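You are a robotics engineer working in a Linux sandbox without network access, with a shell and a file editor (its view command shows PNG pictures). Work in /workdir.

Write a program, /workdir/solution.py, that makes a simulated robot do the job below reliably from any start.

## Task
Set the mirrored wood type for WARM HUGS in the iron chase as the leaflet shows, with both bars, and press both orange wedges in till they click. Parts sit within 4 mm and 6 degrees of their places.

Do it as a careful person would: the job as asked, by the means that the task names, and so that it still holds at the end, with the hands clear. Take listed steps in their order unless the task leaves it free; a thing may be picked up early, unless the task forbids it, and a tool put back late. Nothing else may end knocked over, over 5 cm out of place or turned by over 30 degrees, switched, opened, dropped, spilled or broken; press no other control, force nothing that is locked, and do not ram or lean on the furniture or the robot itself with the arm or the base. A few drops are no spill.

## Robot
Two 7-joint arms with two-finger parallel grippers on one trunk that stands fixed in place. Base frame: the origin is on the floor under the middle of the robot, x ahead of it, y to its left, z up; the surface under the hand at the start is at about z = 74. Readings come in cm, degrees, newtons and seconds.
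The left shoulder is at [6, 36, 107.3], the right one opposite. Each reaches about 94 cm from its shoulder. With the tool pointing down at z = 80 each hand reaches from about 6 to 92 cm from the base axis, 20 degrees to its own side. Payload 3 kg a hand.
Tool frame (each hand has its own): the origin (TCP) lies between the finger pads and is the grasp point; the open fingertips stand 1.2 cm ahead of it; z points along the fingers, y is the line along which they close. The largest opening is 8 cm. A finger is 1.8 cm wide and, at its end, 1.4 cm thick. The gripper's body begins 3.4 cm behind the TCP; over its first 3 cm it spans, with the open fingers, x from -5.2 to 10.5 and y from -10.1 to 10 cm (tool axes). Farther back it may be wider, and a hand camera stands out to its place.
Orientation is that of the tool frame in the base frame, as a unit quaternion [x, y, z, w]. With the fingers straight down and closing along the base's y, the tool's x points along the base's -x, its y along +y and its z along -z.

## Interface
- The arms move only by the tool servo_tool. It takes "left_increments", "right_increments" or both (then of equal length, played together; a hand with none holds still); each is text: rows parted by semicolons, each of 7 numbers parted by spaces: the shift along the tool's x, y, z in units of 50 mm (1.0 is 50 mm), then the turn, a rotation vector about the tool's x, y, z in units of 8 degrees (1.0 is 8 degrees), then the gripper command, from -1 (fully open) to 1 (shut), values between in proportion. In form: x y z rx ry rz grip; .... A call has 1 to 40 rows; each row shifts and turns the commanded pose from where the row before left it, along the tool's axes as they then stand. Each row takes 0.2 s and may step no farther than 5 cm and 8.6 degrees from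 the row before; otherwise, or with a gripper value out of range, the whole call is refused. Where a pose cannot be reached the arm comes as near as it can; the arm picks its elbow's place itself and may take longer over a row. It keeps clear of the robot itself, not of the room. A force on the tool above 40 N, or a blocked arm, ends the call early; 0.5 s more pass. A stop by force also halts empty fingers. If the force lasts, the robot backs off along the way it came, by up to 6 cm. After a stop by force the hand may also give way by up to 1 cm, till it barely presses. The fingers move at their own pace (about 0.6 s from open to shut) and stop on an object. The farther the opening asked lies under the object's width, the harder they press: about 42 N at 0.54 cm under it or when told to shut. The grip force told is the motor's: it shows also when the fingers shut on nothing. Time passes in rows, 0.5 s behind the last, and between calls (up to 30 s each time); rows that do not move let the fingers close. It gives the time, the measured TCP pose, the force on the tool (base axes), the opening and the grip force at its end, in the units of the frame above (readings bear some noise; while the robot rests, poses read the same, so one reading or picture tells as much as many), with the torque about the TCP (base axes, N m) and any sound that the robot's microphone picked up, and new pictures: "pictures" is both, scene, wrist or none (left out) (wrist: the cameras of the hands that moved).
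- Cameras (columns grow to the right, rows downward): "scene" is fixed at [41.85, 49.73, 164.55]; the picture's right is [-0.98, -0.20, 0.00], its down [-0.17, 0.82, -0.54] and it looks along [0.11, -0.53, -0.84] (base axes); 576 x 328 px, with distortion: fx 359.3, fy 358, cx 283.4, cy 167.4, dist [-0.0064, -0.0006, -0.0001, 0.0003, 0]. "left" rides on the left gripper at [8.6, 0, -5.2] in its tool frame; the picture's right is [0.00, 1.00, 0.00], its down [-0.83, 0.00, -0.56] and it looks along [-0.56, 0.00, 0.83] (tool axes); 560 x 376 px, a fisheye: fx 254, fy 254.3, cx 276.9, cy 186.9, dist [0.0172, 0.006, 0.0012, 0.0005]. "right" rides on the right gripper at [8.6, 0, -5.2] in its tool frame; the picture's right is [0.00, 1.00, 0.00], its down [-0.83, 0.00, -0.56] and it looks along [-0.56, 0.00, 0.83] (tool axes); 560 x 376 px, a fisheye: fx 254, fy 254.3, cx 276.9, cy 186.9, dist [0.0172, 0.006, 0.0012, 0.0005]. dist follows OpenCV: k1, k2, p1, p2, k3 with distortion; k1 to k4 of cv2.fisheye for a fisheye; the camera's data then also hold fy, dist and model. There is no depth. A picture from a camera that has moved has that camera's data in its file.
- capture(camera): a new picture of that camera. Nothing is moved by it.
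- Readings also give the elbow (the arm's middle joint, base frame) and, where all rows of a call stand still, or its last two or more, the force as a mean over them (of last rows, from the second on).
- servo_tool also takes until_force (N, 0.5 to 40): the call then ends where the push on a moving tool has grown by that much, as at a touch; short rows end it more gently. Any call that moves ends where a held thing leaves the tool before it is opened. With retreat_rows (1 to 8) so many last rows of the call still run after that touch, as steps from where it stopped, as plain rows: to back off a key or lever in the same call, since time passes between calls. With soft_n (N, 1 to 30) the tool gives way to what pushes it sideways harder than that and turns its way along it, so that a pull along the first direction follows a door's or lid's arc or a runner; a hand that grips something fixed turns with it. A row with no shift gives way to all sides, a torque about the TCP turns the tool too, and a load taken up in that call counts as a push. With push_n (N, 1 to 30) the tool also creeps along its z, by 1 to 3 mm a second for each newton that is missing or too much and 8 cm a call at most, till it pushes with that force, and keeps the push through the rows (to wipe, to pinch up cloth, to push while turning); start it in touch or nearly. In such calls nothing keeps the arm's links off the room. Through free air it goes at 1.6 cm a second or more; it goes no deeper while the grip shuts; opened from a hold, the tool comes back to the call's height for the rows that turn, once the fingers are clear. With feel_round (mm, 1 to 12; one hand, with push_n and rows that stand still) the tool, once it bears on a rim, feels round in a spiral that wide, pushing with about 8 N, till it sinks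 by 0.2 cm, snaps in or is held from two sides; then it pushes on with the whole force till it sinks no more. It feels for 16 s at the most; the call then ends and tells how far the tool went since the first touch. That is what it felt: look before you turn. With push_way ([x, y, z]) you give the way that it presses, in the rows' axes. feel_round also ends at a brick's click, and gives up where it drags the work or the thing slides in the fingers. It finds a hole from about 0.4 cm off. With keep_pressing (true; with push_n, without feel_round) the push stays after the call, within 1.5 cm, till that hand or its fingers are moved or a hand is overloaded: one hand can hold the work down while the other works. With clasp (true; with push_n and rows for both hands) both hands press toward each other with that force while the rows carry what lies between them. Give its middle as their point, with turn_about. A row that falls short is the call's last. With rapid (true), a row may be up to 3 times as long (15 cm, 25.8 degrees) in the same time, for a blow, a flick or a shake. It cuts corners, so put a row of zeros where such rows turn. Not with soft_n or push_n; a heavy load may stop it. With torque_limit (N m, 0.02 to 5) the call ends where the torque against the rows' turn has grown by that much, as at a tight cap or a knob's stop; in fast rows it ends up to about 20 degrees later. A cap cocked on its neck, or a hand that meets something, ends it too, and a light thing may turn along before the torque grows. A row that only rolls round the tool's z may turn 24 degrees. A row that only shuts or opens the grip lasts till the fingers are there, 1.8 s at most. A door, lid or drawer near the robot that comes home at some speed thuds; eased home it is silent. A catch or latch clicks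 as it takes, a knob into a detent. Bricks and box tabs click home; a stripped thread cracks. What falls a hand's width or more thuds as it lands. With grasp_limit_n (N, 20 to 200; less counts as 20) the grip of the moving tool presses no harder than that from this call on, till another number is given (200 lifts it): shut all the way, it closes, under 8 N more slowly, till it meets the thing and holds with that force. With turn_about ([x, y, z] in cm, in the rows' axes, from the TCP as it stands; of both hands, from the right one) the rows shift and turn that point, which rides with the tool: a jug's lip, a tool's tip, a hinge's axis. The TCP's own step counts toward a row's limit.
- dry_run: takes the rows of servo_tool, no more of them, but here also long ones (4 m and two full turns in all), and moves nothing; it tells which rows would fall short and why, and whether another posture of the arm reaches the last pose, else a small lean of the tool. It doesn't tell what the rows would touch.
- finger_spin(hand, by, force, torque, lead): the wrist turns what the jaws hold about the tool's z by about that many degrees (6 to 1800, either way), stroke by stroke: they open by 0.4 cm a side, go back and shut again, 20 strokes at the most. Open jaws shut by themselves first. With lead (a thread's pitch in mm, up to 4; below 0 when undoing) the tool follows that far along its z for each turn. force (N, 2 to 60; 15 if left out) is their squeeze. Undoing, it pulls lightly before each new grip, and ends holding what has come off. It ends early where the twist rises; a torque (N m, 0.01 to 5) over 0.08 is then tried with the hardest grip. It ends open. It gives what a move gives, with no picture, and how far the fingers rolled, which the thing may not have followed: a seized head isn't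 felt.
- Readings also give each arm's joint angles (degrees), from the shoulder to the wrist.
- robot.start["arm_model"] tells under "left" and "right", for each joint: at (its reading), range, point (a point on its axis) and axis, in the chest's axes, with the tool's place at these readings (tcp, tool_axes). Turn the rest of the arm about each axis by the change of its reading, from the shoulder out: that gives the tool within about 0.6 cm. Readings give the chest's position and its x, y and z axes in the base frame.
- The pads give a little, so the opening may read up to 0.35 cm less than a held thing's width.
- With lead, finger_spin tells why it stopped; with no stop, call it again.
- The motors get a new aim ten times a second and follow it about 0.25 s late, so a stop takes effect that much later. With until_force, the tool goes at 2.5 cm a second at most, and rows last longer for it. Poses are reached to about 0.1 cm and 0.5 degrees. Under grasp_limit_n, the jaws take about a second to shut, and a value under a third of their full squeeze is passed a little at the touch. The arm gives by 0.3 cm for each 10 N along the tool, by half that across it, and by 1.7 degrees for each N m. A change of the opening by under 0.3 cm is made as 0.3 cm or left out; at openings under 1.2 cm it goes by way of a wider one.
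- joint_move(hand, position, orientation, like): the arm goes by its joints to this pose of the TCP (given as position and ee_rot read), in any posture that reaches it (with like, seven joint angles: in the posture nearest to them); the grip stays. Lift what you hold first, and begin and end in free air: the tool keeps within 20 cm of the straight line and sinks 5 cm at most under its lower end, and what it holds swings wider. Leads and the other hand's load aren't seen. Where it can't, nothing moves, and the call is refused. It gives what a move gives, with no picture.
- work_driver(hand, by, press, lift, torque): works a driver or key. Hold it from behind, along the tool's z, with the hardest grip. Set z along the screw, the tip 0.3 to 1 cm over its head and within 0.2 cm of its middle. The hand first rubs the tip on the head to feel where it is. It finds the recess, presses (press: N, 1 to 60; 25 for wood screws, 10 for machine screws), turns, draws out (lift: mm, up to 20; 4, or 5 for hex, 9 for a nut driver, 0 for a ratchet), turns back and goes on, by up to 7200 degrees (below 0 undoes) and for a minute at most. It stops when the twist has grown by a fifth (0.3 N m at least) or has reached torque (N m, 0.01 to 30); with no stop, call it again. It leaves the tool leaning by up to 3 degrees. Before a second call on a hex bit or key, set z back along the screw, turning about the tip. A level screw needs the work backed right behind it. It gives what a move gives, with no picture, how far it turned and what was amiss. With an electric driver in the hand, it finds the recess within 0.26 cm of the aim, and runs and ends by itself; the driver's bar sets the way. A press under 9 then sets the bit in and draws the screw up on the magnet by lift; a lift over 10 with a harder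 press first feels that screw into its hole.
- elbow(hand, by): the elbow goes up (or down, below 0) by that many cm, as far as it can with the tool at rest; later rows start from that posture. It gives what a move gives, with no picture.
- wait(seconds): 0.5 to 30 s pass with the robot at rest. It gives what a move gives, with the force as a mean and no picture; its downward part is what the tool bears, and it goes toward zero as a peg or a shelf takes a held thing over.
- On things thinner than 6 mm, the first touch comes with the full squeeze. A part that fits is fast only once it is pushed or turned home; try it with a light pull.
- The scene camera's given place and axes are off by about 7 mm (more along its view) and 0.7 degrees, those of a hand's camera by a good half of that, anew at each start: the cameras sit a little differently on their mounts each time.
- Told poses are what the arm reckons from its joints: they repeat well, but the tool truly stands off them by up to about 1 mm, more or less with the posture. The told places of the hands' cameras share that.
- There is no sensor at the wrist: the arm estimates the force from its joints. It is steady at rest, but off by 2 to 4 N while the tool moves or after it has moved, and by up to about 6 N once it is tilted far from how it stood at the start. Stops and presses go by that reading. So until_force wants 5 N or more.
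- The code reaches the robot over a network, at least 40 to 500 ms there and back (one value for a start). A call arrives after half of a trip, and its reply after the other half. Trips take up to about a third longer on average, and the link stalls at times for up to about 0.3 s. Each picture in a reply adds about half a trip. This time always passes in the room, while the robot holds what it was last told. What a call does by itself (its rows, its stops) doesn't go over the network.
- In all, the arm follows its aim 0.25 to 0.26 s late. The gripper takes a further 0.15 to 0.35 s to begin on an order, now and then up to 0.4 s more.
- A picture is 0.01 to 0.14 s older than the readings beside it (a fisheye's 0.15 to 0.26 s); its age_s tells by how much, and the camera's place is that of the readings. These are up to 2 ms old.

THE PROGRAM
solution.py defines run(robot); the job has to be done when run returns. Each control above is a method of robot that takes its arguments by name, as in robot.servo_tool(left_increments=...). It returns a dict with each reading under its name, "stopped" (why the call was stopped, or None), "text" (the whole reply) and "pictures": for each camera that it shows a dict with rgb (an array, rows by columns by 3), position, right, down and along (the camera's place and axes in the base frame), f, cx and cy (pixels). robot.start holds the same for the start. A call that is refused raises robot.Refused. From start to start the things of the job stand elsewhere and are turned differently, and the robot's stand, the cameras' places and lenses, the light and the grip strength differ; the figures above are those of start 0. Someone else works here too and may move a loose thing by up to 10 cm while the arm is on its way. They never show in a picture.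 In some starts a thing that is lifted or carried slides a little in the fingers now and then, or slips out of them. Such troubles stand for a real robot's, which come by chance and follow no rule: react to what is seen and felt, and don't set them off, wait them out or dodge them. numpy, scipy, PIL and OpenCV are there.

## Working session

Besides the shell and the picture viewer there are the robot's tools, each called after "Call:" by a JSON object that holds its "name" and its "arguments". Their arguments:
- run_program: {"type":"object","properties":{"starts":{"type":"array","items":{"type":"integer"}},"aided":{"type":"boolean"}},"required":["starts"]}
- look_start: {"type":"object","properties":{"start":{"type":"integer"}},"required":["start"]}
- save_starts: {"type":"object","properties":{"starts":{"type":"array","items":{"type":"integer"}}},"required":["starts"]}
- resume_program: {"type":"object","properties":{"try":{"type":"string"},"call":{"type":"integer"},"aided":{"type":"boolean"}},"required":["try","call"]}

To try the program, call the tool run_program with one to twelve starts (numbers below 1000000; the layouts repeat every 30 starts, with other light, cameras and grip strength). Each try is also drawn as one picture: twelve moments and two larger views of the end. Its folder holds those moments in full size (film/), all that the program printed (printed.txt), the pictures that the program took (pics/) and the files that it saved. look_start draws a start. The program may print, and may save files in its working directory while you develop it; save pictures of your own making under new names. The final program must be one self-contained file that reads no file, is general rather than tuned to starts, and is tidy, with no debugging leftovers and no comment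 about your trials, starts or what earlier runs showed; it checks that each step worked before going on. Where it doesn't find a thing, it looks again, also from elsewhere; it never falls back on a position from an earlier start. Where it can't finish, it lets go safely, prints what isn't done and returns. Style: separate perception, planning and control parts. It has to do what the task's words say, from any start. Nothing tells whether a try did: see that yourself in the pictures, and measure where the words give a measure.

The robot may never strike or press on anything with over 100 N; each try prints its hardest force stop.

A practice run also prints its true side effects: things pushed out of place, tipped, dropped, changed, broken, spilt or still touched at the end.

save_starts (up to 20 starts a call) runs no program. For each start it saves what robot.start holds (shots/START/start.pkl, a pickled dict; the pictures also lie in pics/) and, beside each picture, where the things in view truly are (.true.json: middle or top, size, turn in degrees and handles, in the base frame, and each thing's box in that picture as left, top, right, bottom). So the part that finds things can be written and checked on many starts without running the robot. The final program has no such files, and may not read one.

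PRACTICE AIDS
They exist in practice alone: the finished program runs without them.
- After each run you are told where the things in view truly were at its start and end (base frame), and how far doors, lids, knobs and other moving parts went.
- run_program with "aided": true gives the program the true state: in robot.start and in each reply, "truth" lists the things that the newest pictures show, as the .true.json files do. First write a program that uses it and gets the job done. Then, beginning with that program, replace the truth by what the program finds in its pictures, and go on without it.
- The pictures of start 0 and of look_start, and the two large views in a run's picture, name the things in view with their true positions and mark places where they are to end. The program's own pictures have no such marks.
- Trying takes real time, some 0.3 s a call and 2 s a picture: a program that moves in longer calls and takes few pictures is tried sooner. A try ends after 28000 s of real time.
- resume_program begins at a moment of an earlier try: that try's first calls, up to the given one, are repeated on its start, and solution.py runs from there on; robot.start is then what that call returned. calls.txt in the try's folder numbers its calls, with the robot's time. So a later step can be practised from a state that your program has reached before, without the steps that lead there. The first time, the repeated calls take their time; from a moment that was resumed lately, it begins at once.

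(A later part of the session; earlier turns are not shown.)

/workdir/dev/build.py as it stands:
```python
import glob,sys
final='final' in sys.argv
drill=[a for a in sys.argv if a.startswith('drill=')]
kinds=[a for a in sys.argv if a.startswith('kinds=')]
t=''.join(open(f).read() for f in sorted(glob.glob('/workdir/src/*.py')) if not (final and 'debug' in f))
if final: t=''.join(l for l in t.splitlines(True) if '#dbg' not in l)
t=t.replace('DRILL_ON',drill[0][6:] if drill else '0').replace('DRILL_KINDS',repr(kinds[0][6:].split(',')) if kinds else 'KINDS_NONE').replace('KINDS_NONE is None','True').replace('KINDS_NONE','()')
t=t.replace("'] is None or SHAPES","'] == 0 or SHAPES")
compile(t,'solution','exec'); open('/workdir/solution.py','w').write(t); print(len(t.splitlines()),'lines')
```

```bash
cd /workdir && cp -r src src_022 && python dev/build.py final && sed -n 1,520p solution.py
```

```text
2237 lines
"""Sets the wood type for WARM HUGS in the iron chase and locks it with the two wedges.

Lengths are in cm and angles in degrees.  The file has five parts: the geometry of
the kit, perception, planning, control, and the job that ties them together.
"""
import itertools

import cv2
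import numpy as np
from numpy.lib.stride_tricks import sliding_window_view
from scipy.optimize import linear_sum_assignment
from scipy.spatial import ConvexHull
from scipy.spatial.transform import Rotation


# =============================================================================
# Geometry
# =============================================================================

X, Y, Z = np.eye(3)


def vec(*values):
    return np.array(values, float)


def unit(v):
    return v / (np.linalg.norm(v, axis=-1, keepdims=True) + 1e-12)


def turn(axis, angle):
    return Rotation.from_rotvec(np.asarray(axis, float) * np.radians(angle)).as_matrix()


def turn_vector(matrix):
    return Rotation.from_matrix(matrix).as_rotvec(degrees=True)


def angle_between(a, b):
    return float(np.degrees(np.arccos(np.clip(unit(a) @ unit(b), -1, 1))))


def misturn(a, b):
    """The angle between two orientations."""
    return float(np.degrees(np.arccos(np.clip((np.sum(a * b) - 1) / 2, -1, 1))))


def heading(v):
    return float(np.degrees(np.arctan2(v[1], v[0])))


def wrap(angle, period=360):
    return (angle + period / 2) % period - period / 2


def corners(size):
    return np.array(list(itertools.product((-0.5, 0.5), repeat=3))) * size


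class Pose:
    """A rigid placement; the columns of R are its axes."""

    def __init__(self, p=(0, 0, 0), R=None):
        self.p = np.array(p, float)
        self.R = np.eye(3) if R is None else np.array(R, float)

    def __matmul__(self, other):
        if isinstance(other, Pose):
            return Pose(self.R @ other.p + self.p, self.R @ other.R)
        return np.asarray(other, float) @ self.R.T + self.p

    def inverse(self):
        return Pose(-self.R.T @ self.p, self.R.T)

    def shifted(self, by):
        return Pose(self.p + by, self.R)

    def at_height(self, z):
        return Pose((self.p[0], self.p[1], z), self.R)

    def nudged(self, step):
        """Shifted by step[:3] and turned about its origin by step[3:] (radians)."""
        return Pose(self.p + step[:3], Rotation.from_rotvec(step[3:]).as_matrix() @ self.R)


class Box:
    def __init__(self, pose, size):
        self.pose, self.size = pose, np.array(size, float)

    def moved(self, frame):
        return Box(frame @ self.pose, self.size)

    def corners(self):
        return self.pose @ corners(self.size)

    def grown(self, margin):
        return Box(self.pose, self.size + 2 * np.asarray(margin))

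    def covers(self, points, margin=0.0):
        """Which of the points lie over or under this box."""
        local = self.pose.inverse() @ points
        return (np.abs(local[..., :2]) < self.size[:2] / 2 + margin).all(-1)

    def blocks(self, eye, points):
        """Which of the points this box hides from the eye."""
        start = (eye - self.pose.p) @ self.pose.R
        way = (points - eye) @ self.pose.R + 1e-9
        a, b = (-self.size / 2 - start) / way, (self.size / 2 - start) / way
        enter, leave = np.minimum(a, b).max(-1), np.maximum(a, b).min(-1)
        return (enter < leave) & (enter > 0) & (enter < 0.995)


def span(x, y, z):
    """The box between these limits on each axis."""
    limits = np.array([x, y, z], float)
    return Box(Pose(limits.mean(1)), np.ptp(limits, axis=1))


def top_of(box):
    return box.pose.p[2] + box.size[2] / 2


def gap(boxes, others):
    """A lower bound of the distance between two sets of boxes, below zero where they overlap."""
    (here, a, size_a), (there, b, size_b) = (
        [np.array(column) for column in zip(*((box.pose.p, box.pose.R.T, box.size) for box in group))]
        for group in (boxes, others))
    a, b = np.broadcast_arrays(a[:, None], b[None])
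    crossed = np.cross(a[:, :, :, None], b[:, :, None]).reshape(*a.shape[:2], 9, 3)
    crossed = np.where(np.linalg.norm(crossed, axis=-1, keepdims=True) > 1e-3, unit(crossed), a[:, :, :1])
    axes = np.concatenate([a, b, crossed], axis=2)
    reach = sum((np.abs(axes @ frame.swapaxes(-1, -2)) * size[..., None, :]).sum(-1)
                for frame, size in ((a, size_a[:, None]), (b, size_b[None]))) / 2
    apart = np.abs((axes * (there[None] - here[:, None])[:, :, None]).sum(-1))
    return float((apart - reach).max(-1).min())


# =============================================================================
# The kit and the form on the leaflet
#
# A part's x is its width or length, its y points to the head of the form and its z up.
# The chase's origin is the middle of its bed; its x points to the head rail.
# =============================================================================

DEPTH, BODY, RELIEF = 3.6, 2.1, 0.2
BAR = (15.4, 1.2, 1.7)
RAIL, BED, BOARD = 1.2, 0.4, 0.6
TABLE_HEIGHT = 74.0  # roughly, until it has been felt
INNER, OUTER = (5.6, 7.8), (6.9, 9.1)
RIBS = (-6.4, -2.1, 2.1, 6.4)

# The rows from left to right, as the type lies mirrored in the chase, with their widths.
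FIRST_ROW = {"heart": 2.2, "M": 3.6, "R": 2.6, "A": 3.0, "W": 4.0}
SECOND_ROW = {"snowflake": 3.2, "S": 2.1, "G": 2.7, "U": 2.5, "H": 2.9, "fir": 2.0}

# These faces look nearly the same head down.  Each has a spot towards its foot with less ink than the one opposite.
BARE_SPOTS = {"H": (0, -0.3), "snowflake": (-1.13, -0.72)}

LEAFLET_SIZE, LEAFLET_LEAN = (42.0, 31.0), 31.0
LEAFLET_PANEL = (8.6, 6.2)
LEAFLET_PANELS = [(14.7, 19.2), (4.7, 19.2), (-5.2, 19.2), (-15.4, 19.2),
                  (14.7, 5.9), (4.7, 5.9), (-5.2, 7.2), (-15.4, 6.5)]

# Outlines of the inked faces, upright, in 0.1 mm from the middle of the block.
GLYPHS = {
    "heart": (
        "-59,95 -76,86 -88,69 -94,51 -90,18 -65,-24 -11,-86 1,-94 62,-28 83,1 94,32 92,60 78,84 "
        "56,96 44,97 30,93 1,72 -34,95"),
    "M": (
        "-163,145 -167,100 -164,90 -153,78 -151,45 -152,-71 -156,-83 -165,-94 -167,-138 -163,-147 "
        "-147,-151 -69,-151 -55,-143 -52,-97 -64,-80 -67,-59 -66,-27 -60,-10 -50,-33 -20,-143 "
        "-8,-151 21,-151 31,-140 65,-18 72,-7 77,-21 79,-68 63,-100 68,-148 74,-152 152,-152 "
        "161,-146 163,-103 150,-73 148,-1 150,77 163,100 164,135 158,148 137,151 38,151 30,148 "
        "23,138 7,78 -4,57 -13,69 -29,132 -37,147 -57,151 -151,151"),
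    "R": (
        "109,146 95,151 -31,149 -62,142 -79,132 -88,122 -102,88 -103,44 -97,21 -81,-11 -97,-35 "
        "-102,-79 -115,-100 -116,-137 -110,-150 -102,-153 -30,-152 -20,-146 -17,-123 -18,-48 "
        "-12,-36 0,-28 8,-30 13,-37 14,-76 -6,-101 -6,-136 -1,-148 10,-152 105,-150 112,-144 "
        "114,-101 101,-79 99,-31 100,73 102,82 112,93 114,103 114,138 / -1,84 10,79 13,69 13,35 "
        "4,25 -5,25 -11,30 -17,47 -14,74 -8,82"),
    "A": (
        "58,148 47,152 -54,151 -66,144 -83,62 -101,4 -113,-56 -120,-76 -131,-89 -136,-103 "
        "-137,-137 -129,-148 -102,-153 -43,-155 -10,-153 5,-144 30,-152 104,-154 123,-152 "
        "132,-145 133,-94 115,-73 92,35 64,141 / 20,-60 30,-71 23,-85 5,-95 -15,-82 -15,-67 "
        "-10,-61 0,-58 / 4,17 8,15 14,-2 13,-7 2,-9 -1,-4"),
    "W": (
        "-183,147 -186,135 -185,101 -171,77 -130,-131 -123,-147 -111,-151 -40,-149 -33,-145 "
        "-13,-42 -3,-14 4,-22 30,-142 40,-148 114,-150 125,-144 171,78 185,99 186,130 180,149 "
        "158,153 78,152 71,147 68,139 68,103 78,71 73,36 67,28 60,40 41,133 36,147 30,151 10,153 "
        "-47,152 -55,147 -60,131 -75,40 -83,22 -89,36 -93,78 -83,107 -87,147 -98,153 -169,152"),
    "snowflake": (
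        "1,140 -6,134 -13,118 -30,115 -36,108 -34,100 -11,71 -10,42 -15,30 -25,31 -52,49 -63,79 "
        "-70,87 -80,86 -92,72 -111,75 -118,70 -117,60 -106,47 -113,30 -110,22 -97,19 -63,24 -36,9 "
        "-31,1 -38,-8 -64,-22 -96,-17 -109,-19 -113,-28 -106,-45 -116,-57 -119,-66 -111,-73 "
        "-91,-70 -80,-84 -70,-85 -63,-77 -53,-48 -29,-31 -15,-28 -10,-40 -11,-69 -34,-97 -36,-106 "
        "-30,-113 -13,-115 -4,-135 4,-138 11,-132 18,-116 35,-113 41,-106 38,-96 16,-69 15,-41 "
        "20,-28 34,-31 58,-48 69,-79 75,-85 85,-84 97,-70 116,-73 123,-68 122,-58 111,-45 118,-28 "
        "114,-19 101,-17 69,-22 43,-8 37,3 45,11 68,24 102,19 114,21 118,30 111,47 121,59 124,68 "
        "116,75 97,72 85,86 75,87 68,79 58,50 32,32 20,30 15,43 16,71 39,99 41,108 35,115 18,118 "
        "10,136"),
    "S": (
        "-70,132 -82,119 -82,72 -78,60 -65,55 -33,56 -12,71 -5,70 0,60 -11,47 -26,42 -66,15 "
        "-82,-10 -90,-41 -90,-67 -86,-92 -77,-114 -55,-139 -26,-150 23,-152 78,-138 84,-133 "
        "87,-121 87,-73 82,-60 64,-56 35,-57 27,-61 22,-70 12,-77 3,-75 -1,-69 4,-55 61,-21 79,5 "
        "87,32 89,62 85,91 78,111 58,134 20,147 -36,145"),
    "G": (
        "-76,138 -99,127 -104,118 -105,52 -102,40 -91,34 -33,36 -27,41 -23,65 -15,77 0,82 10,76 "
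        "19,63 21,51 18,-62 12,-74 4,-80 -9,-81 -19,-74 -20,-62 -10,-53 -6,-37 -6,-9 -15,3 -114,2 "
        "-120,-8 -121,-39 -119,-49 -106,-65 -102,-127 -71,-143 -34,-151 16,-151 53,-140 77,-126 "
        "93,-109 103,-91 113,-62 119,-24 118,35 112,62 101,92 89,111 69,128 40,142 8,148 -32,148"),
    "U": (
        "106,150 22,153 -2,146 -21,153 -94,152 -106,145 -109,129 -108,102 -94,76 -94,-39 -90,-77 "
        "-76,-115 -64,-129 -46,-141 -15,-150 30,-147 46,-142 64,-131 86,-106 96,-72 98,77 110,95 "
        "114,108 113,141 / 0,91 13,78 14,-63 4,-76 -5,-79 -15,-70 -17,-57 -16,70 -11,86"),
    "H": (
        "-126,146 -131,137 -131,100 -115,71 -116,-75 -131,-104 -131,-137 -128,-146 -117,-152 "
        "-19,-152 -12,-149 -1,-135 6,-146 16,-152 115,-152 124,-148 129,-135 129,-102 115,-79 "
        "113,-67 112,66 115,80 128,96 127,143 118,148 18,150 4,143 -1,132 -9,145 -20,150 -111,149 "
        "/ -4,-26 15,-29 20,-42 19,-77 4,-95 -1,-106 -7,-94 -19,-82 -22,-73 -21,-35 -15,-28 / "
        "-1,96 17,80 20,72 19,38 14,30 7,28 -14,29 -22,40 -21,77"),
    "fir": (
        "-2,140 -14,125 -37,74 -37,66 -29,55 -29,49 -60,-12 -58,-19 -45,-28 -44,-35 -76,-93 "
        "-79,-106 -70,-112 -28,-116 -23,-124 -19,-147 -10,-152 3,-153 20,-146 22,-125 28,-116 "
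        "72,-112 79,-103 43,-33 47,-26 58,-19 59,-12 29,49 29,55 37,67 35,78 12,127 4,138"),
}


def edge_samples(a, b, first, second, step=0.25, margin=0.15):
    """Rows of point, direction and the two faces' normals along the edge from a to b."""
    a, b = np.asarray(a, float), np.asarray(b, float)
    length = np.linalg.norm(b - a)
    count = max(1, int(round((length - 2 * margin) / step)) + 1)
    along = np.linspace(margin, length - margin, count) if count > 1 else vec(length / 2)
    way = (b - a) / length
    return np.hstack([a + along[:, None] * way, np.tile(np.r_[way, first, second], (count, 1))])


def solid_edges(vertices):
    planes = np.unique(ConvexHull(vertices).equations.round(6) + 0.0, axis=0)
    touching = np.abs(vertices @ planes[:, :3].T + planes[:, 3]) < 1e-4
    rows = []
    for i, j in itertools.combinations(range(len(planes)), 2):
        ends = vertices[touching[:, i] & touching[:, j]]
        if len(ends) == 2:
            rows.append(edge_samples(*ends, planes[i, :3], planes[j, :3]))
    return np.vstack(rows)


def outline_edges(loops, height):
    rows = []
    for index, loop in enumerate(loops):
        after = np.roll(loop, -1, axis=0)
        area = np.sum(loop[:, 0] * after[:, 1] - loop[:, 1] * after[:, 0])
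        outward = np.sign(area) * (1 if index == 0 else -1)
        for a, b in zip(loop, after):
            if np.linalg.norm(b - a) > 0.12:
                side = unit(np.cross(np.r_[b - a, 0], Z)) * outward
                rows.append(edge_samples((*a, height), (*b, height), Z, side, 0.2, 0.08))
    return np.vstack(rows)


class Shape:
    """A convex part: its corners, its edges and, on a block, the raised glyph.

    Its twins are the turns that leave it looking the same, its stances the ways it can lie.
    """

    def __init__(self, kind, colour, vertices, twins, stances, glyph=None, bare_spot=None):
        self.kind, self.colour, self.vertices, self.bare_spot = kind, colour, vertices, bare_spot
        self.twins, self.stances = [np.eye(3), *twins], [np.eye(3), *stances]
        self.size = np.ptp(vertices, axis=0)
        self.edges = solid_edges(vertices)
        self.solids = [Box(Pose(), self.size)]
        self.loops = []
        if glyph:
            self.loops = [np.array([pair.split(",") for pair in loop.split()], float) / 100
                          for loop in glyph.split("/")]
            self.outline = outline_edges(self.loops, BODY / 2 + RELIEF)
            limits = zip(self.loops[0].min(0), self.loops[0].max(0))
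            self.solids.append(span(*limits, (BODY / 2, BODY / 2 + RELIEF)))

    def solids_at(self, pose):
        return [box.moved(pose) for box in self.solids]

    def resting(self, place, R, ground):
        """The pose with these axes whose lowest corner touches the ground."""
        return Pose((place[0], place[1], ground - (self.vertices @ R.T)[:, 2].min()), R)

    def levelled(self, R):
        """The orientation nearest to R in which the part lies on a level surface."""
        lying = [turn(Z, heading((R @ twin.T @ stance.T)[:, 0])) @ stance @ twin
                 for stance in self.stances for twin in self.twins]
        return min(lying, key=lambda other: misturn(other, R))

    def twin_near(self, pose, R):
        """The same placement, described with the axes that are nearest to R."""
        return Pose(pose.p, min((pose.R @ twin for twin in self.twins), key=lambda other: misturn(other, R)))


ABOUT_FACE, UPSIDE_DOWN = turn(Z, 180), turn(X, 180)
FALLEN = [turn(X, 90), turn(X, -90), turn(Y, 90), turn(Y, -90), UPSIDE_DOWN]
BLOCKS = {name: Shape("block", "wood", corners((width, DEPTH, BODY)),
                      [ABOUT_FACE] * (name in BARE_SPOTS), FALLEN, GLYPHS[name], BARE_SPOTS.get(name))
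          for name, width in {**FIRST_ROW, **SECOND_ROW}.items()}
BARS = {name: Shape("bar", colour, corners(BAR), [ABOUT_FACE, UPSIDE_DOWN, turn(Y, 180)], [turn(X, 90)])
        for name, colour in (("reglet", "brown"), ("foot stick", "blue"))}
WEDGE_CORNERS = np.array([(x, side * half, z) for x in (-1.8, 1.8) for side in (-1, 1)
                          for half, z in ((0.7, 1.0), (0.7, -0.1), (0.4, -1.0))])
WEDGE = Shape("wedge", "orange", WEDGE_CORNERS, [ABOUT_FACE], [turn(X, 90), turn(X, 72), turn(Y, 90), UPSIDE_DOWN])
WEDGES = ["left wedge", "right wedge"]
SHAPES = {**BLOCKS, **BARS, **dict.fromkeys(WEDGES, WEDGE)}


def lay_out_form():
    """Each part's place in the chase, in the order of the leaflet's steps."""
    places, upright = {}, turn(Z, -90)
    head = INNER[0]
    for row, bar in ((FIRST_ROW, "reglet"), (SECOND_ROW, "foot stick")):
        left = INNER[1]
        for name, width in row.items():
            places[name] = Pose((head - DEPTH / 2, left - width / 2, BODY / 2), upright)
            left -= width
        places[bar] = Pose((head - DEPTH - BAR[1] / 2, 0, BAR[2] / 2), upright)
        head -= DEPTH + BAR[1]
    for name, y in zip(WEDGES, (np.mean(RIBS[2:]), np.mean(RIBS[:2]))):
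        places[name] = Pose(((head - INNER[0]) / 2, y, WEDGE.size[2] / 2), upright)
    return places


def chase_model():
    """The solids of the chase and the upper edges of its rails."""
    (ix, iy), (ox, oy) = INNER, OUTER
    solids = [span((-ox, ox), (-oy, oy), (-BED, 0))]
    solids += [span((-ix, 0.6 - ix), (y - 0.25, y + 0.25), (0, RAIL)) for y in RIBS]
    edges = []
    for s in (-1, 1):
        solids += [span((s * ix, s * ox), (-oy, oy), (0, RAIL)),
                   span((-ox, ox), (s * iy, s * oy), (0, RAIL))]
        for x, y, out in ((ox, oy, s), (ix, iy, -s)):
            edges += [edge_samples((s * x, -y, RAIL), (s * x, y, RAIL), Z, out * X, 0.4),
                      edge_samples((-x, s * y, RAIL), (x, s * y, RAIL), Z, out * Y, 0.4)]
    return solids, np.vstack(edges)


PLACES = lay_out_form()
CHASE_SOLIDS, CHASE_EDGES = chase_model()

HAND_BODY = [span((-2.3, 2.3), (-10.2, 10.2), (-11, -3.4)),
             span((2.3, 9.4), (-2.5, 2.5), (-11, -4.8)),
             span((9.4, 11.2), (-2.5, 2.5), (-11, -6.0)),
             span((-5.3, -2.3), (-5, 5), (-11, -4.5)),
             span((-7, 7), (-7, 7), (-30, -11))]
TIP, FINGER_WIDTH, FINGER_THICKNESS = 1.2, 1.8, 1.4


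def finger_solids(opening):
    half = opening / 2
    return [box for s in (-1, 1) for box in (
        span((-FINGER_WIDTH / 2, FINGER_WIDTH / 2), (s * half, s * (half + FINGER_THICKNESS + 0.05)), (-0.6, TIP)),
        span((-1.2, 1.2), (s * (half + 0.3), s * (half + 2.9)), (-3.4, -0.6)))]


def hand_solids(tool, opening):
    return [box.moved(tool) for box in finger_solids(opening) + HAND_BODY]


# =============================================================================
# Perception
# =============================================================================

# Each paint runs along a line of (log red/green, log blue/green), from glare to deep shade.
PAINTS = {
    "ink": [(0.24, -0.06), (1.2, 0.0)],
    "wood": [(0.17, -0.34), (0.26, -0.58), (0.31, -0.9)],
    "brown": [(0.28, -0.27), (0.43, -0.5)],
    "orange": [(0.53, -0.55), (0.6, -0.8), (0.68, -1.3)],
    "blue": [(-0.1, 0.13), (-0.35, 0.33)],
    "green": [(-0.14, -0.15), (-0.22, -0.22), (-0.3, -0.26)],
    "table": [(0.06, -0.14), (0.12, -0.23)],
    "iron": [(-0.01, 0.02), (0.02, -0.03)],
}
# The paints that a thing of each colour shows in, with its edges, glare and shade.
SURFACES = {"wood": ("wood", "brown", "ink"), "brown": ("brown", "orange", "wood", "ink"),
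            "orange": ("orange", "brown", "ink"), "blue": ("blue",), "iron": ("iron", "table")}
CHROMA = np.arange(-1.6, 1.6, 0.02)
CONTRAST = np.array([[0.33, 0.34, 0.33], [1.2, -1.2, 0], [0.4, 0.4, -0.8]], np.float32)


def paint_tables():
    """For every chromaticity, how likely it is to be each of the paints."""
    grid = np.stack(np.meshgrid(CHROMA, CHROMA, indexing="ij"), -1)
    distance = {}
    for name, line in PAINTS.items():
        stops = np.vstack([np.linspace(a, b, 25) for a, b in zip(line, line[1:])])
        distance[name] = ((grid[:, :, None] - stops) ** 2).sum(-1).min(-1)
    nearest = np.min(list(distance.values()), axis=0)
    odds = {name: np.exp((nearest - d) / (2 * 0.05 ** 2)) for name, d in distance.items()}
    total = sum(odds.values())
    return {name: (value / total).astype(np.float32) for name, value in odds.items()}


PAINT_TABLES = paint_tables()


class Camera:
    """What has been learnt about a hand's camera: how it sits and its colour cast."""

    def __init__(self):
        self.mount = Pose()
        self.cast = np.zeros(2)


class View:
    """One picture of a hand's fisheye camera, with the hand and its load as they stood."""

    def __init__(self, picture, camera, tool, hand, load=()):
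        self.lens, self.camera, self.tool, self.hand, self.load = picture, camera, tool, hand, list(load)
        left, _, right = np.linalg.svd(np.array([picture[k] for k in ("right", "down", "along")]).T)
        self.told = Pose(picture["position"], left @ right)
        raw = picture["rgb"].astype(np.float32)
        self.rgb = cv2.GaussianBlur(raw, (0, 0), 0.6)
        soft = np.log(cv2.GaussianBlur(raw, (0, 0), 1.0) + 4)
        chroma = soft[..., [0, 2]] - soft[..., [1]]
        green = (chroma[..., 0] < -0.12) & (chroma[..., 1] < -0.05) & (raw[..., 1] > 25)
        if green.sum() > 8000:
            camera.cast = np.median(chroma[green], axis=0) - PAINTS["green"][1]
        cells = (chroma - camera.cast - CHROMA[0]) / (CHROMA[1] - CHROMA[0])
        self.cells = tuple(np.moveaxis(np.clip(np.rint(cells), 0, len(CHROMA) - 1), -1, 0).astype(int))
        red, blue = np.moveaxis(self.rgb[..., [0, 2]] * np.exp(-camera.cast), -1, 0)
        redness = (red + blue - 2 * self.rgb[..., 1]) / (self.rgb.mean(-1) + 30)
        self.ink = np.clip(redness + 0.06, 0, None).astype(np.float32)
        self.painted = {}

    @property
    def pose(self):
        return self.told @ self.camera.mount

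    def paint(self, *names):
        """How much each pixel looks like one of these paints."""
        if names not in self.painted:
            self.painted[names] = sum(PAINT_TABLES[name] for name in names)[self.cells]
        return self.painted[names]

    def surface(self, colour):
        """How much each pixel looks like a thing of this colour; the fringes of inked type are no wedge."""
        if colour not in self.painted:
            self.painted[colour] = self.paint(*SURFACES[colour])
            if colour == "orange":
                core = cv2.erode((self.paint("orange", "brown") > 0.4).astype(np.uint8), disc(7))
                self.painted[colour] = self.painted[colour] * cv2.dilate(core, disc(13))
        return self.painted[colour]

    def project(self, points):
        local, k = self.pose.inverse() @ points, self.lens["dist"]
        radius = np.hypot(local[..., 0], local[..., 1]) + 1e-12
        t = np.arctan2(radius, local[..., 2])
        t2 = t * t
        scale = t * (1 + t2 * (k[0] + t2 * (k[1] + t2 * (k[2] + t2 * k[3])))) / radius
        return (local[..., :2] * scale[..., None] * (self.lens["f"], self.lens["fy"])
                + (self.lens["cx"], self.lens["cy"]))

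    def shows(self, points, solids=()):
        """Which points are in the picture and hidden neither by the hand nor by the solids."""
        pixels, (rows, columns) = self.project(points), self.ink.shape
        seen = np.linalg.norm(pixels - (self.lens["cx"], self.lens["cy"]), axis=-1) < columns / 2 - 12
        seen &= (pixels[..., 1] > 4) & (pixels[..., 1] < rows - 5)
        eye = self.pose.p
        for box in (*self.hand, *solids):
            seen[seen] = ~box.blocks(eye, points[seen])
        return seen

    def toward(self, point, z):
        """The place at this height that the picture shows where it shows the point."""
        eye = self.pose.p
        return eye + (point - eye) * (z - eye[2]) / (point[2] - eye[2])

    def detail(self, points):
        """Pixels per cm on a level surface at these points."""
        way = self.pose.p - points
        distance = np.linalg.norm(way, axis=-1)
        return self.lens["f"] / distance * np.sqrt(np.abs(way[..., 2]) / distance)


def read(image, pixels):
    """The image's values at an array of pixel positions."""
    flat = pixels.reshape(len(pixels), -1, 2).astype(np.float32)
    values = cv2.remap(image, flat, None, cv2.INTER_LINEAR)
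    return values.reshape(pixels.shape[:-1] + image.shape[2:])


def grid_on(plane, half, scale):
    """Points on a pose's x-y plane, this many to the cm, indexed by x and then y."""
    ticks = [np.arange(-int(h * scale), int(h * scale) + 1) / scale for h in np.broadcast_to(half, 2)]
    x, y = np.meshgrid(*ticks, indexing="ij")
    return plane @ np.stack([x, y, np.zeros_like(x)], -1)


class Chart:
    """A picture redrawn on a plane, without the hand and what lies before or behind the solids."""

    def __init__(self, view, plane, half, scale, solids=()):
        self.scale = scale
        self.points = grid_on(plane, half, scale)
        self.pixels = view.project(self.points)
        coarse = view.shows(self.points[::2, ::2])
        beyond = 2 * self.points[::2, ::2] - view.pose.p
        for box in solids:
            coarse[coarse] = ~box.blocks(view.pose.p, beyond[coarse])
        self.open = coarse.repeat(2, 0).repeat(2, 1)[:len(self.points), :self.points.shape[1]]

    def __call__(self, image):
        return read(image, self.pixels) * self.open


def disc(diameter):
    return cv2.getStructuringElement(cv2.MORPH_ELLIPSE, (int(diameter) | 1,) * 2)


def patches(mask, opening):
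    """The connected parts of a mask once thinner things are removed, largest first."""
```

```bash
cd /workdir && sed -n 520,1000p solution.py
```

```text
    """The connected parts of a mask once thinner things are removed, largest first."""
    mask = cv2.morphologyEx(mask.astype(np.uint8), cv2.MORPH_OPEN, disc(opening))
    count, labels, stats, _ = cv2.connectedComponentsWithStats(mask)
    order = sorted(range(1, count), key=lambda i: -stats[i, cv2.CC_STAT_AREA])
    return [labels == i for i in order[:25]]


def rectangle_round(points):
    """The smallest level rectangle round the points, with its y along the longer side."""
    middle, sides, angle = cv2.minAreaRect(points[:, :2].astype(np.float32))
    angle = wrap(angle + (90 if sides[0] > sides[1] else 0), 180)
    return Pose((*middle, points[0, 2]), turn(Z, angle)), sorted(sides)


def correlation(a, b, weight):
    """The weighted correlation of two arrays over their last axis."""
    total = weight.sum(-1, keepdims=True) + 1e-9
    a, b = (v - (v * weight).sum(-1, keepdims=True) / total for v in (a, b))
    return (a * b * weight).sum(-1) / np.sqrt((a * a * weight).sum(-1) * (b * b * weight).sum(-1) + 1e-9)


# --- Fitting a model's edges to a picture ------------------------------------

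class Evidence:
    """Edge points found in a picture, each a measure of the model's shift across it."""

    def __init__(self, points, slopes, offsets, weights):
        self.points, self.slopes, self.offsets, self.weights = points, slopes, offsets, weights

    def rows(self, centre):
        """How a shift and a turn about the centre move each edge, in pixels."""
        return np.hstack([self.slopes, np.cross(self.points - centre, self.slopes)])

    def support(self):
        """The share of the visible edges that lie where the model has them."""
        return float((self.weights * np.exp(-0.5 * (self.offsets / 1.2) ** 2)).sum()
                     / max(len(self.weights), 15))


def find_edges(view, pose, edges, reach, solids, kind, colour=None):
    """Searches across the visible edges of a "solid", of its "rim" only, or round a "face".

    Without a colour the face is one of ink.
    """
    points = pose @ edges[:, :3]
    way, first, second = (edges[:, i:i + 3] @ pose.R.T for i in (3, 6, 9))
    ray = unit(view.pose.p - points)
    facing = np.stack([(ray * first).sum(1), (ray * second).sum(1)])
    rim = (facing.max(0) > 0) & (facing.min(0) <= 0)
    seen = {"solid": rim | (facing.min(0) > 0.15), "rim": rim, "face": facing[0] > 0.2}[kind] & view.shows(points, solids)
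    if not seen.any():
        return Evidence(points[:0], points[:0], np.zeros(0), np.zeros(0))
    outward = (second if kind == "face" else first + second)[seen]
    points, way, rim = points[seen], way[seen], rim[seen]
    moved = view.project(points + np.vstack([np.zeros(3), np.eye(3) * 1e-3])[:, None])
    pixels, slope = moved[0], np.moveaxis(moved[1:] - moved[0], 0, -1) / 1e-3
    along = unit(np.einsum("nij,nj->ni", slope, way))
    across = along[:, ::-1] * (1, -1)
    across *= np.sign(np.einsum("ni,nij,nj->n", across, slope, outward) + 1e-9)[:, None]

    steps = np.arange(-reach - 3, reach + 3.1, 0.5)
    strip = (pixels[:, None, None] + steps[:, None, None] * across[:, None, None]
             + vec(-1.5, 0, 1.5)[:, None] * along[:, None, None])
    if colour:
        rgb, member = read(view.rgb, strip).mean(2), read(view.surface(colour), strip).mean(2)
        change = np.linalg.norm((rgb[:, 7:-3] - rgb[:, 3:-7]) @ CONTRAST.T, axis=2)
        strength = change / (rgb.mean((1, 2))[:, None] + 20)
        inside, outside = member[:, :-10], member[:, 10:]
        bounded = np.where(rim[:, None], np.clip(inside - outside, 0, 1), inside * outside)
        trust = 0.1 + 0.9 * (inside if kind == "face" else bounded)
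    else:
        ink = read(view.ink, strip).mean(2)
        strength, trust = np.clip(ink[:, 3:-7] - ink[:, 7:-3], 0, None) * 1.5, np.ones((len(ink), 1))
    steps, every = steps[5:-5], np.arange(len(points))
    merit = np.sqrt(strength) * trust * np.exp(-0.5 * (steps / (0.6 * reach)) ** 2)
    peak = (strength[:, 1:-1] >= strength[:, :-2]) & (strength[:, 1:-1] > strength[:, 2:])
    best = (merit[:, 1:-1] * peak).argmax(1) + 1
    before, at, after = (strength[every, best + i] for i in (-1, 0, 1))
    offsets = steps[best] + np.clip(0.25 * (before - after) / (before - 2 * at + after - 1e-9), -0.25, 0.25)
    weights = np.clip(at / 0.12, 0, 1) * np.broadcast_to(trust, strength.shape)[every, best] * peak.any(1)
    return Evidence(points, np.einsum("ni,nij->nj", across, slope), offsets, weights)


def solve(rows, offsets, weights, reach, stiffness, slack):
    """The robust least-squares step, held by a prior that would like it to be slack."""
    step = np.zeros(rows.shape[1])
    for scale in (1.0, 0.5, 0.3, 0.3):
        robust = weights / (1 + ((offsets - rows @ step) / (scale * reach)) ** 2) ** 2
        step = np.linalg.solve((rows.T * robust) @ rows + stiffness,
                               (rows.T * robust) @ offsets + stiffness @ slack)
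    return step


class Prior:
    """Where a thing is expected, and how surely along and about the given axes."""

    def __init__(self, pose, shift, tilt, axes=np.eye(3)):
        self.pose = pose
        frame = np.kron(np.eye(2), axes)
        self.stiffness = frame @ np.diag(np.r_[shift, np.radians(tilt)] ** -2.0) @ frame.T

    def slack(self, pose):
        return np.r_[self.pose.p - pose.p, np.radians(turn_vector(self.pose.R @ pose.R.T))]


def fit(gather, prior, reaches, start=None):
    """Moves a model until its edges lie on the picture's; gives its pose and support."""
    pose = start or prior.pose
    for reach in reaches:
        found = gather(pose, reach)
        rows = np.vstack([e.rows(pose.p) for e in found])
        offsets, weights = (np.concatenate([getattr(e, k) for e in found]) for k in ("offsets", "weights"))
        pose = pose.nudged(solve(rows, offsets, weights, reach, prior.stiffness, prior.slack(pose)))
    return pose, float(np.mean([e.support() for e in gather(pose, 2)]))


CHASE_RIM = solid_edges(corners((2 * OUTER[0], 2 * OUTER[1], RAIL + BED)) + (RAIL - BED) / 2 * Z)[::2]


def lengthwise(views, shape, pose, solids):
    """The shift along a bar that brings its ends onto those of the stripe of paint."""
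    ticks, shifts = np.arange(-160, 161) / 10, np.arange(-40, 41) / 10
    scores = -2 * np.abs(shifts)
    for view in views:
        eye = pose.inverse() @ view.pose.p
        axis = 1 + np.abs(eye[1:]).argmax()
        face = np.eye(3)[axis] * np.sign(eye[axis]) * shape.size[axis] / 2
        rays = shape.vertices - eye
        shadow = eye[0] + rays[:, 0] * (face[axis] - eye[axis]) / rays[:, axis]
        points = pose @ (face + np.outer(ticks, X))
        painted = read(view.paint(shape.colour, "ink"), view.project(points)[None])[0]
        beyond = np.abs(ticks - shifts[:, None] - (shadow.max() + shadow.min()) / 2) - np.ptp(shadow) / 2
        scores += (-np.sign(beyond) * (beyond < 2)) @ ((painted - 0.5) * view.shows(points, solids))
    return pose.R[:, 0] * shifts[scores.argmax()]


def fit_part(views, shape, prior, solids, reaches=(8, 5, 3, 2, 2), start=None):
    def gather(pose, reach):
        hiding = solids + shape.solids_at(pose)[1:]
        return ([find_edges(view, pose, shape.edges, reach, hiding, "solid", shape.colour) for view in views]
                + [find_edges(view, pose, shape.outline, reach, solids, "face") for view in views
                   if shape.loops and pose.R[:, 2] @ unit(view.pose.p - pose.p) > 0.3])
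    return fit(gather, prior, reaches, start)


def fit_resting(view, shape, guess, shift, tilt, solids):
    """A bar's long edges say nothing of where its ends are, so these are looked for apart."""
    pose, support = fit_part([view], shape, Prior(guess, shift, tilt), solids)
    if shape.kind != "bar":
        return pose, support
    centred = pose.shifted(lengthwise([view], shape, pose, solids))
    return fit_part([view], shape, Prior(centred, shift, tilt), solids, (4, 3, 2))


def chase_edges(view, chase, reach, solids):
    """Far from the fit only the chase's rim against the board is unmistakable."""
    if reach > 4:
        return find_edges(view, chase, CHASE_RIM, reach, solids, "rim", "iron")
    return find_edges(view, chase, CHASE_EDGES, reach, solids, "face", "iron")


def fit_chase(view, chase, solids):
    """The best of the fits from where the chase was and from round about; a shadow can mislead one."""
    prior = Prior(chase, (0.5, 0.5, 0.03), (0.1, 0.1, 3))

    def fitted(shift, reaches):
        return fit(lambda pose, reach: [chase_edges(view, pose, reach, solids)], prior, reaches, chase.shifted(shift))

    fine = (4, 3, 2, 2)
    stayed = fitted(0, fine)
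    shifts = [way * step for way in (X, Y) for step in (-0.5, -0.25, 0.25, 0.5)]
    moved = max([fitted(0, (16, 10, 6, *fine))] + [fitted(shift, fine) for shift in shifts], key=lambda f: f[1])
    return moved if moved[1] > stayed[1] + 0.04 else stayed


def calibrate(views, chase, height_doubt):
    """Fits a camera's mount together with the chase that its views show."""
    camera = views[0].camera
    prior = Prior(chase, (2, 2, height_doubt), (0.02, 0.02, 10))
    mount_prior = Prior(Pose(), (0.3, 0.3, 0.3), (0.35, 0.35, 0.35))
    stiffness = np.zeros((12, 12))
    stiffness[:6, :6], stiffness[6:, 6:] = prior.stiffness, mount_prior.stiffness
    for reach in (24, 16, 10, 6, 4, 3, 2, 2):
        found = [chase_edges(view, chase, reach, []) for view in views]
        rows = np.vstack([np.hstack([e.rows(chase.p), -e.rows(view.pose.p) @ np.kron(np.eye(2), view.told.R)])
                          for e, view in zip(found, views)])
        offsets, weights = (np.concatenate([getattr(e, k) for e in found]) for k in ("offsets", "weights"))
        slack = np.r_[prior.slack(chase), mount_prior.slack(camera.mount)]
        step = solve(rows, offsets, weights * 0.2, reach, stiffness, slack)
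        chase, camera.mount = chase.nudged(step[:6]), camera.mount.nudged(step[6:])
    return chase, float(np.mean([e.support() for e in found]))


# --- The board, the chase and the leaflet ------------------------------------

def mosaic(views, height, paints):
    """How much the table's places look like these paints, taken from all the views."""
    total, weight = 0, 1e-6
    for view in views:
        chart = Chart(view, Pose((60, 0, height)), (45, 70), 2)
        share = view.detail(chart.points) ** 4 * chart.open
        total, weight = total + share * chart(view.paint(*paints)), weight + share
    return chart, total / weight


def find_board(views, height):
    chart, green = mosaic(views, height, ["green"])
    found = patches(cv2.morphologyEx((green > 0.5).astype(np.uint8), cv2.MORPH_CLOSE, disc(15)), 5)
    if not found or found[0].sum() < 600 * chart.scale ** 2:
        return None
    pose, sides = rectangle_round(chart.points[found[0]])
    return Box(pose.shifted(-BOARD / 2 * Z), (sides[0] + 0.5, sides[1] + 0.5, BOARD))


def find_table(views, board):
    """The table round the board, as far as its front edge; the floor beyond is wooden."""
    foot = board.pose.shifted(-BOARD / 2 * Z)
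    chart, floor = mosaic(views, foot.p[2], ("brown", "wood", "orange"))
    x, y, _ = np.moveaxis(foot.inverse() @ chart.points, -1, 0)
    front = -board.size[0] / 2
    beside = np.abs(y) < board.size[1] / 2 - 5
    while front > -board.size[0] / 2 - 8 and floor[beside & (np.abs(x - front + 0.5) < 0.3)].mean() < 0.5:
        front -= 0.25
    side = board.size[1] / 2 + 15
    return span((front - 0.25, board.size[0] / 2 + 18), (-side, side), (-10, 0)).moved(foot)


def rectangle_filter(half, yaw, scale, width):
    """A kernel that is one on a turned rectangle."""
    points = grid_on(Pose(R=turn(Z, -yaw)), width, scale)[..., :2]
    return np.clip((half - np.abs(points)) * scale + 0.5, 0, 1).prod(-1).astype(np.float32)


def find_chase(views, board):
    """The grey frame with the green board round it; its foot is the side towards the robot."""
    top = board.pose.p[2] + BOARD / 2
    chart, grey = mosaic(views, top + 1.2, ["iron"])
    green = mosaic(views, top + 1.2, ["green"])[1]
    best = (0.9, None)
    for yaw in range(-40, 41, 4):
        inner, outer, near, far = (rectangle_filter(half, yaw, chart.scale, 14) for half in (
            vec(*INNER), vec(*OUTER), vec(*OUTER) + 0.5, vec(*OUTER) + 2))
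        score = sum(cv2.filter2D(image.astype(np.float32), -1, ring / ring.sum())
                    for image, ring in ((grey - green, outer - inner), (green - grey, far - near)))
        if score.max() > best[0]:
            place = chart.points.reshape(-1, 3)[score.argmax()]
            best = (score.max(), Pose(place, turn(Z, yaw)).at_height(top + BED))
    return best[1]


def find_leaflet(views, board):
    """Matches the leaflet's dark panels on planes that lean behind the board."""
    width, height = LEAFLET_SIZE
    pattern = grid_on(Pose((13, 0, 0)), (12, width / 2 - 1), 1.5)
    dark = sum((np.abs(pattern[..., :2] - (up, left)) < np.array(LEAFLET_PANEL[::-1]) / 2).all(-1)
               for left, up in LEAFLET_PANELS).astype(np.float32)
    dark = cv2.GaussianBlur(dark, (0, 0), 0.7)
    shade = [-np.log(cv2.GaussianBlur(view.rgb.mean(-1), (0, 0), 2) + 20) for view in views]
    foot = board.pose.shifted(-BOARD / 2 * Z)

    def match(back, yaw):
        sheet = foot @ Pose((back, 0, 0), turn(Z, yaw) @ turn(Y, LEAFLET_LEAN - 90))
        score = weight = 0
        for view, image in zip(views, shade):
            chart = Chart(view, sheet @ Pose((13, 0, 0)), (12, width / 2 + 17), 1.5)
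            values, seen = (np.moveaxis(sliding_window_view(a, dark.shape[1], axis=1), 1, 0).reshape(-1, dark.size)
                            for a in (chart(image), chart.open))
            score, weight = score + correlation(values, dark.ravel(), seen) * seen.sum(1), weight + seen.sum(1)
        score = score / np.maximum(weight, dark.size / 2)
        side = (score.argmax() - (len(score) - 1) / 2) / 1.5
        return score.max(), back, yaw, sheet @ Pose((0, side, 0))

    def best(backs, yaws):
        return max((match(back, yaw) for back in backs for yaw in yaws), key=lambda m: m[0])

    _, back, yaw, _ = best(board.size[0] / 2 + np.arange(0, 15, 1.5), (-12, -6, 0, 6, 12))
    score, _, _, sheet = best(back + np.arange(-1.2, 1.3, 0.4), yaw + np.arange(-4.5, 5, 1.5))
    thickness = 10
    return Box(sheet @ Pose((height / 2, 0, -thickness / 2)), (height, width, thickness)) if score > 0.4 else None


# --- Finding the parts -------------------------------------------------------

GLYPH_SCALE, GLYPH_HALF = 8, 2.5
GLYPH_YAWS = np.arange(0, 360, 6)
GLYPH_DISC = np.linalg.norm(grid_on(Pose(), GLYPH_HALF, GLYPH_SCALE), axis=-1) < GLYPH_HALF
SLOPES = [turn(turn(Z, way) @ X, 20) for way in range(0, 360, 45)]
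TUMBLES = Rotation.from_quat(np.random.default_rng(0).normal(size=(1200, 4))).as_matrix()
FAR, CLOSE = 4.5, 11.0
LEAST_SCORE = {"block": 0.62, "wedge": 0.55, "bar": 0.45}


def stamp(shape, yaw, half, scale, blur):
    """A block's inked face as a chart on that face would show it."""
    count, fine = 2 * int(half * scale) + 1, 4
    image = np.zeros((count * fine,) * 2, np.uint8)
    loops = [(loop @ turn(Z, -yaw)[:2, :2])[:, ::-1] * scale * fine + (count * fine - 1) / 2
             for loop in shape.loops]
    cv2.fillPoly(image, [np.rint(loop * 16).astype(np.int32) for loop in loops], 1, shift=4)
    image = cv2.resize(image.astype(np.float32), (count, count), interpolation=cv2.INTER_AREA)
    return cv2.GaussianBlur(image, (0, 0), blur * scale)


def standardised(rows):
    return unit(rows - rows.mean(-1, keepdims=True)).astype(np.float32)


STAMPS = standardised(np.array([stamp(shape, yaw, GLYPH_HALF, GLYPH_SCALE, 0.12)[GLYPH_DISC]
                                for shape in BLOCKS.values() for yaw in GLYPH_YAWS]))


def by_score(guess):
    return -guess[0]


class Sighting:
    """A part in a picture: for each shape it might have, scores and poses, the best first."""

    def __init__(self, guesses, detail=0.0, doubt=0.15):
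        guesses = {shape: sorted(found, key=by_score) for shape, found in guesses.items()}
        self.shape = max(guesses, key=lambda shape: guesses[shape][0][0])
        self.score, self.pose = guesses[self.shape][0]
        self.guesses = {shape: found for shape, found in guesses.items() if found[0][0] > self.score - doubt}
        self.detail, self.name = detail, None

    def fallen(self):
        return self.shape.kind == "block" and self.pose.R[2, 2] < 0.5

    def worth(self):
        return min(self.detail, CLOSE) * self.score ** 2

    def solids(self):
        return self.shape.solids_at(self.pose)

    def overlaps(self, other):
        near = np.linalg.norm(self.pose.p - other.pose.p) < 1.8
        return near or gap(self.solids(), other.solids()) < -0.7


def summits(chart, image, blur, least):
    """The places on a chart where the smoothed image peaks."""
    soft = cv2.GaussianBlur(image, (0, 0), blur * chart.scale)
    return chart.points[(soft == cv2.dilate(soft, disc(3 * chart.scale))) & (soft > least)]


def in_full_view(view, point, radius):
    ring = point + radius * np.array([turn(Z, way) @ X for way in range(0, 360, 30)])
    return view.shows(np.vstack([point, ring])).all()


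def grade(match):
    """Spreads out correlations, as the letters' bold faces differ only in their slits."""
    return 1 - 0.9 * np.sqrt(np.clip(1 - match, 0, 1))


def match_glyphs(view, plane, known):
    """For each block, the turns at which its glyph matches the ink near the plane's origin."""
    chart = Chart(view, plane, GLYPH_HALF + 1, GLYPH_SCALE, known)
    windows = sliding_window_view(chart(view.ink), GLYPH_DISC.shape)
    matches = standardised(windows[:, :, GLYPH_DISC].reshape(-1, STAMPS.shape[1])) @ STAMPS.T
    places = grid_on(Pose(), 1, GLYPH_SCALE).reshape(-1, 3) - (BODY / 2 + RELIEF) * Z
    scores, spots = (a.reshape(len(BLOCKS), -1) for a in (grade(matches.max(0)), matches.argmax(0)))
    guesses = {}
    for shape, score, spot in zip(BLOCKS.values(), scores, spots):
        peaks = (score >= np.roll(score, 1)) & (score > np.roll(score, -1)) & (score > score.max() - 0.1)
        guesses[shape] = [(float(score[i]), plane @ Pose(places[spot[i]], turn(Z, GLYPH_YAWS[i])))
                          for i in np.union1d(np.flatnonzero(peaks), [score.argmax()])]
    return Sighting(guesses)


class Blob:
    """The paint round a point, seen along the ray, to compare a part's silhouette with."""

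    def __init__(self, view, point, colour, bench=None):
        ray = unit(point - view.pose.p)
        side = unit(np.cross(ray, X))
        self.plane = Pose(point, np.column_stack([side, np.cross(ray, side), ray]))
        self.chart = Chart(view, self.plane, 3.5, 10, bench.lookalikes(colour, view) if bench else ())
        self.eye = self.plane.inverse() @ view.pose.p
        painted = self.chart(view.surface(colour))
        labels = cv2.connectedComponents((painted > 0.3).astype(np.uint8))[1]
        self.body = painted * np.isin(labels, labels[np.linalg.norm(self.chart.points - point, axis=-1) < 1.2])
        self.ink = self.chart(view.paint("ink")) * (colour == "wood")
        self.open = self.chart.open & ((painted > 0.5) | view.shows(self.chart.points, bench.hiding() if bench else ()))
        self.middle = np.average(self.chart.points, (0, 1), self.body + 1e-9)

    def drawn(self, points):
        rays = self.plane.inverse() @ points - self.eye
        flat = (self.eye - rays * self.eye[2] / rays[:, 2:])[:, 1::-1]
        return np.rint((flat * self.chart.scale + len(self.body) // 2) * 16).astype(np.int32)

    def cover(self, shape, pose):
        body, ink = np.zeros_like(self.body), np.zeros_like(self.body)
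        cv2.fillConvexPoly(body, cv2.convexHull(self.drawn(pose @ shape.vertices)), 1, shift=4)
        body *= self.open
        shared = (body * self.body).sum()
        if shape.loops and pose.R[:, 2] @ self.plane.R[:, 2] < -0.1:
            face = np.insert(shape.loops[0], 2, BODY / 2 + RELIEF, axis=1)
            cv2.fillPoly(ink, [self.drawn(pose @ face)], 1, shift=4)
        stained = 0.7 * (np.abs(ink - self.ink) * body).sum()
        return float((shared - stained) / (body.sum() + self.body.sum() - shared + 1))


def match_silhouettes(view, bench, point, shapes):
    """Tries each way that these shapes can lie against the blob of their paint."""
    blob = Blob(view, point, shapes[0].colour, bench)
    ground, guesses = bench.ground(blob.middle), {}
    for shape in shapes:
        guesses[shape] = []
        for stance in shape.stances[1:] if shape.loops else shape.stances:
            place = view.toward(blob.middle, shape.resting(point, stance, ground).p[2])
            poses = [Pose(place, turn(Z, yaw) @ stance) for yaw in range(0, 360, 12)]
            scores = np.array([blob.cover(shape, pose) for pose in poses])
            best = scores.argmax()
            guesses[shape] += [(scores[i], poses[i]) for i in (best, best - len(poses) // 2)]
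    return Sighting(guesses)


def sight_block(view, bench, point, missing):
    """A block by its glyph, level or leaning, or else a missing one that has fallen over."""
    face = view.toward(point, bench.ground(point) + BODY + RELIEF)
    faces = bench.form_faces()
    found = match_glyphs(view, Pose(face), faces)
    if 0.4 < found.score < 0.82 and bench.uneven(face, 3.5):
        leaning = max((match_glyphs(view, Pose(face + 0.2 * Z, R), faces) for R in SLOPES), key=lambda s: s.score)
        found = leaning if leaning.score > found.score + 0.03 else found
    if found.score > 0.64:
        return [found]
    return [match_silhouettes(view, bench, point, missing)] if missing else []


def sight_bar(view, bench, shape, chart):
    """The longest stripe of the bar's paint with other colours on both sides of it."""
    painted, seen = chart(view.paint(shape.colour)), chart.open.astype(np.float32)
    if painted.sum() < 8 * chart.scale ** 2:
        return []
    score, pose = -1, None
    for yaw in range(0, 180, 6):
        core, near, far = (rectangle_filter(vec(*half), yaw, chart.scale, 10.5)
                           for half in ((7.5, 0.6), (8.2, 1.5), (9.5, 2.6)))
        inside, around = (cv2.filter2D(painted, -1, k / k.sum()) for k in (core, far - near))
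        shown = cv2.filter2D(seen, -1, core / core.sum())
        scores = (inside - 1.5 * around) / np.maximum(shown, 0.7) ** 0.5
        if scores.max() > score:
            score, pose = float(scores.max()), Pose(chart.points.reshape(-1, 3)[scores.argmax()], turn(Z, yaw))
    poses = [shape.resting(pose.p, pose.R @ stance, bench.ground(pose.p)) for stance in shape.stances]
    return [Sighting({shape: [(score, Pose(view.toward(pose.p, p.p[2]), p.R)) for p in poses]})]


def likeness(view, shape, pose, support, bench=None):
    """How well a fitted part explains the picture, from 0 to about 1."""
    if shape.loops and pose.R[:, 2] @ unit(view.pose.p - pose.p) > 0.3 and pose.R[2, 2] > 0.5:
        chart = Chart(view, pose @ Pose((0, 0, BODY / 2 + RELIEF)), 2.2, 20)
        face = (np.abs(grid_on(Pose(), 2.2, 20)[..., :2]) < shape.size[:2] / 2 + 0.05).all(-1) & chart.open
        match = correlation(*(a.ravel() for a in (chart(view.ink), stamp(shape, 0, 2.2, 20, 0.075), face)))
        return 0.3 * support + 0.7 * float(grade(match)) + 0.1
    if shape.kind == "bar":
        return support
    return 0.7 * support + 0.3 * Blob(view, pose.p, shape.colour, bench).cover(shape, pose)


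def measure(view, bench, shape, guess):
    """Fits a part as it lies level and, where the ground is uneven, as it leans."""
    hiding = bench.hiding()
    level = shape.resting(guess.p, shape.levelled(guess.R), bench.ground(guess.p))
    level = Pose(view.toward(guess.p, level.p[2]), level.R)
    pose, support = fit_resting(view, shape, level, (0.6, 0.6, 0.02), (0.1, 0.1, 8), hiding)
    best = (likeness(view, shape, pose, support, bench), pose)
    if bench.uneven(np.vstack([pose.p, pose @ shape.vertices]), 0.8):
        pose, _ = fit_resting(view, shape, guess, (0.6, 0.6, 0.4), (12, 12, 8), hiding)
        sink = bench.headroom(shape, pose)
        pose = Pose(view.toward(pose.p, pose.p[2] - sink), pose.R) if abs(sink) < 0.6 else pose
        pose, support = fit_part([view], shape, Prior(pose, (0.3, 0.3, 0.08), (4, 4, 4)), hiding, (4, 3, 2))
        score, points = likeness(view, shape, pose, support, bench), pose @ shape.vertices
        if score > best[0] + 0.03 and points[:, 2].min() > min(map(bench.ground, points)) - 0.25:
            best = (score, pose)
    return best


def tumbled_guesses(views, bench, shape, point):
    """Of all the ways a part can be turned, those whose silhouettes fit the views best."""
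```

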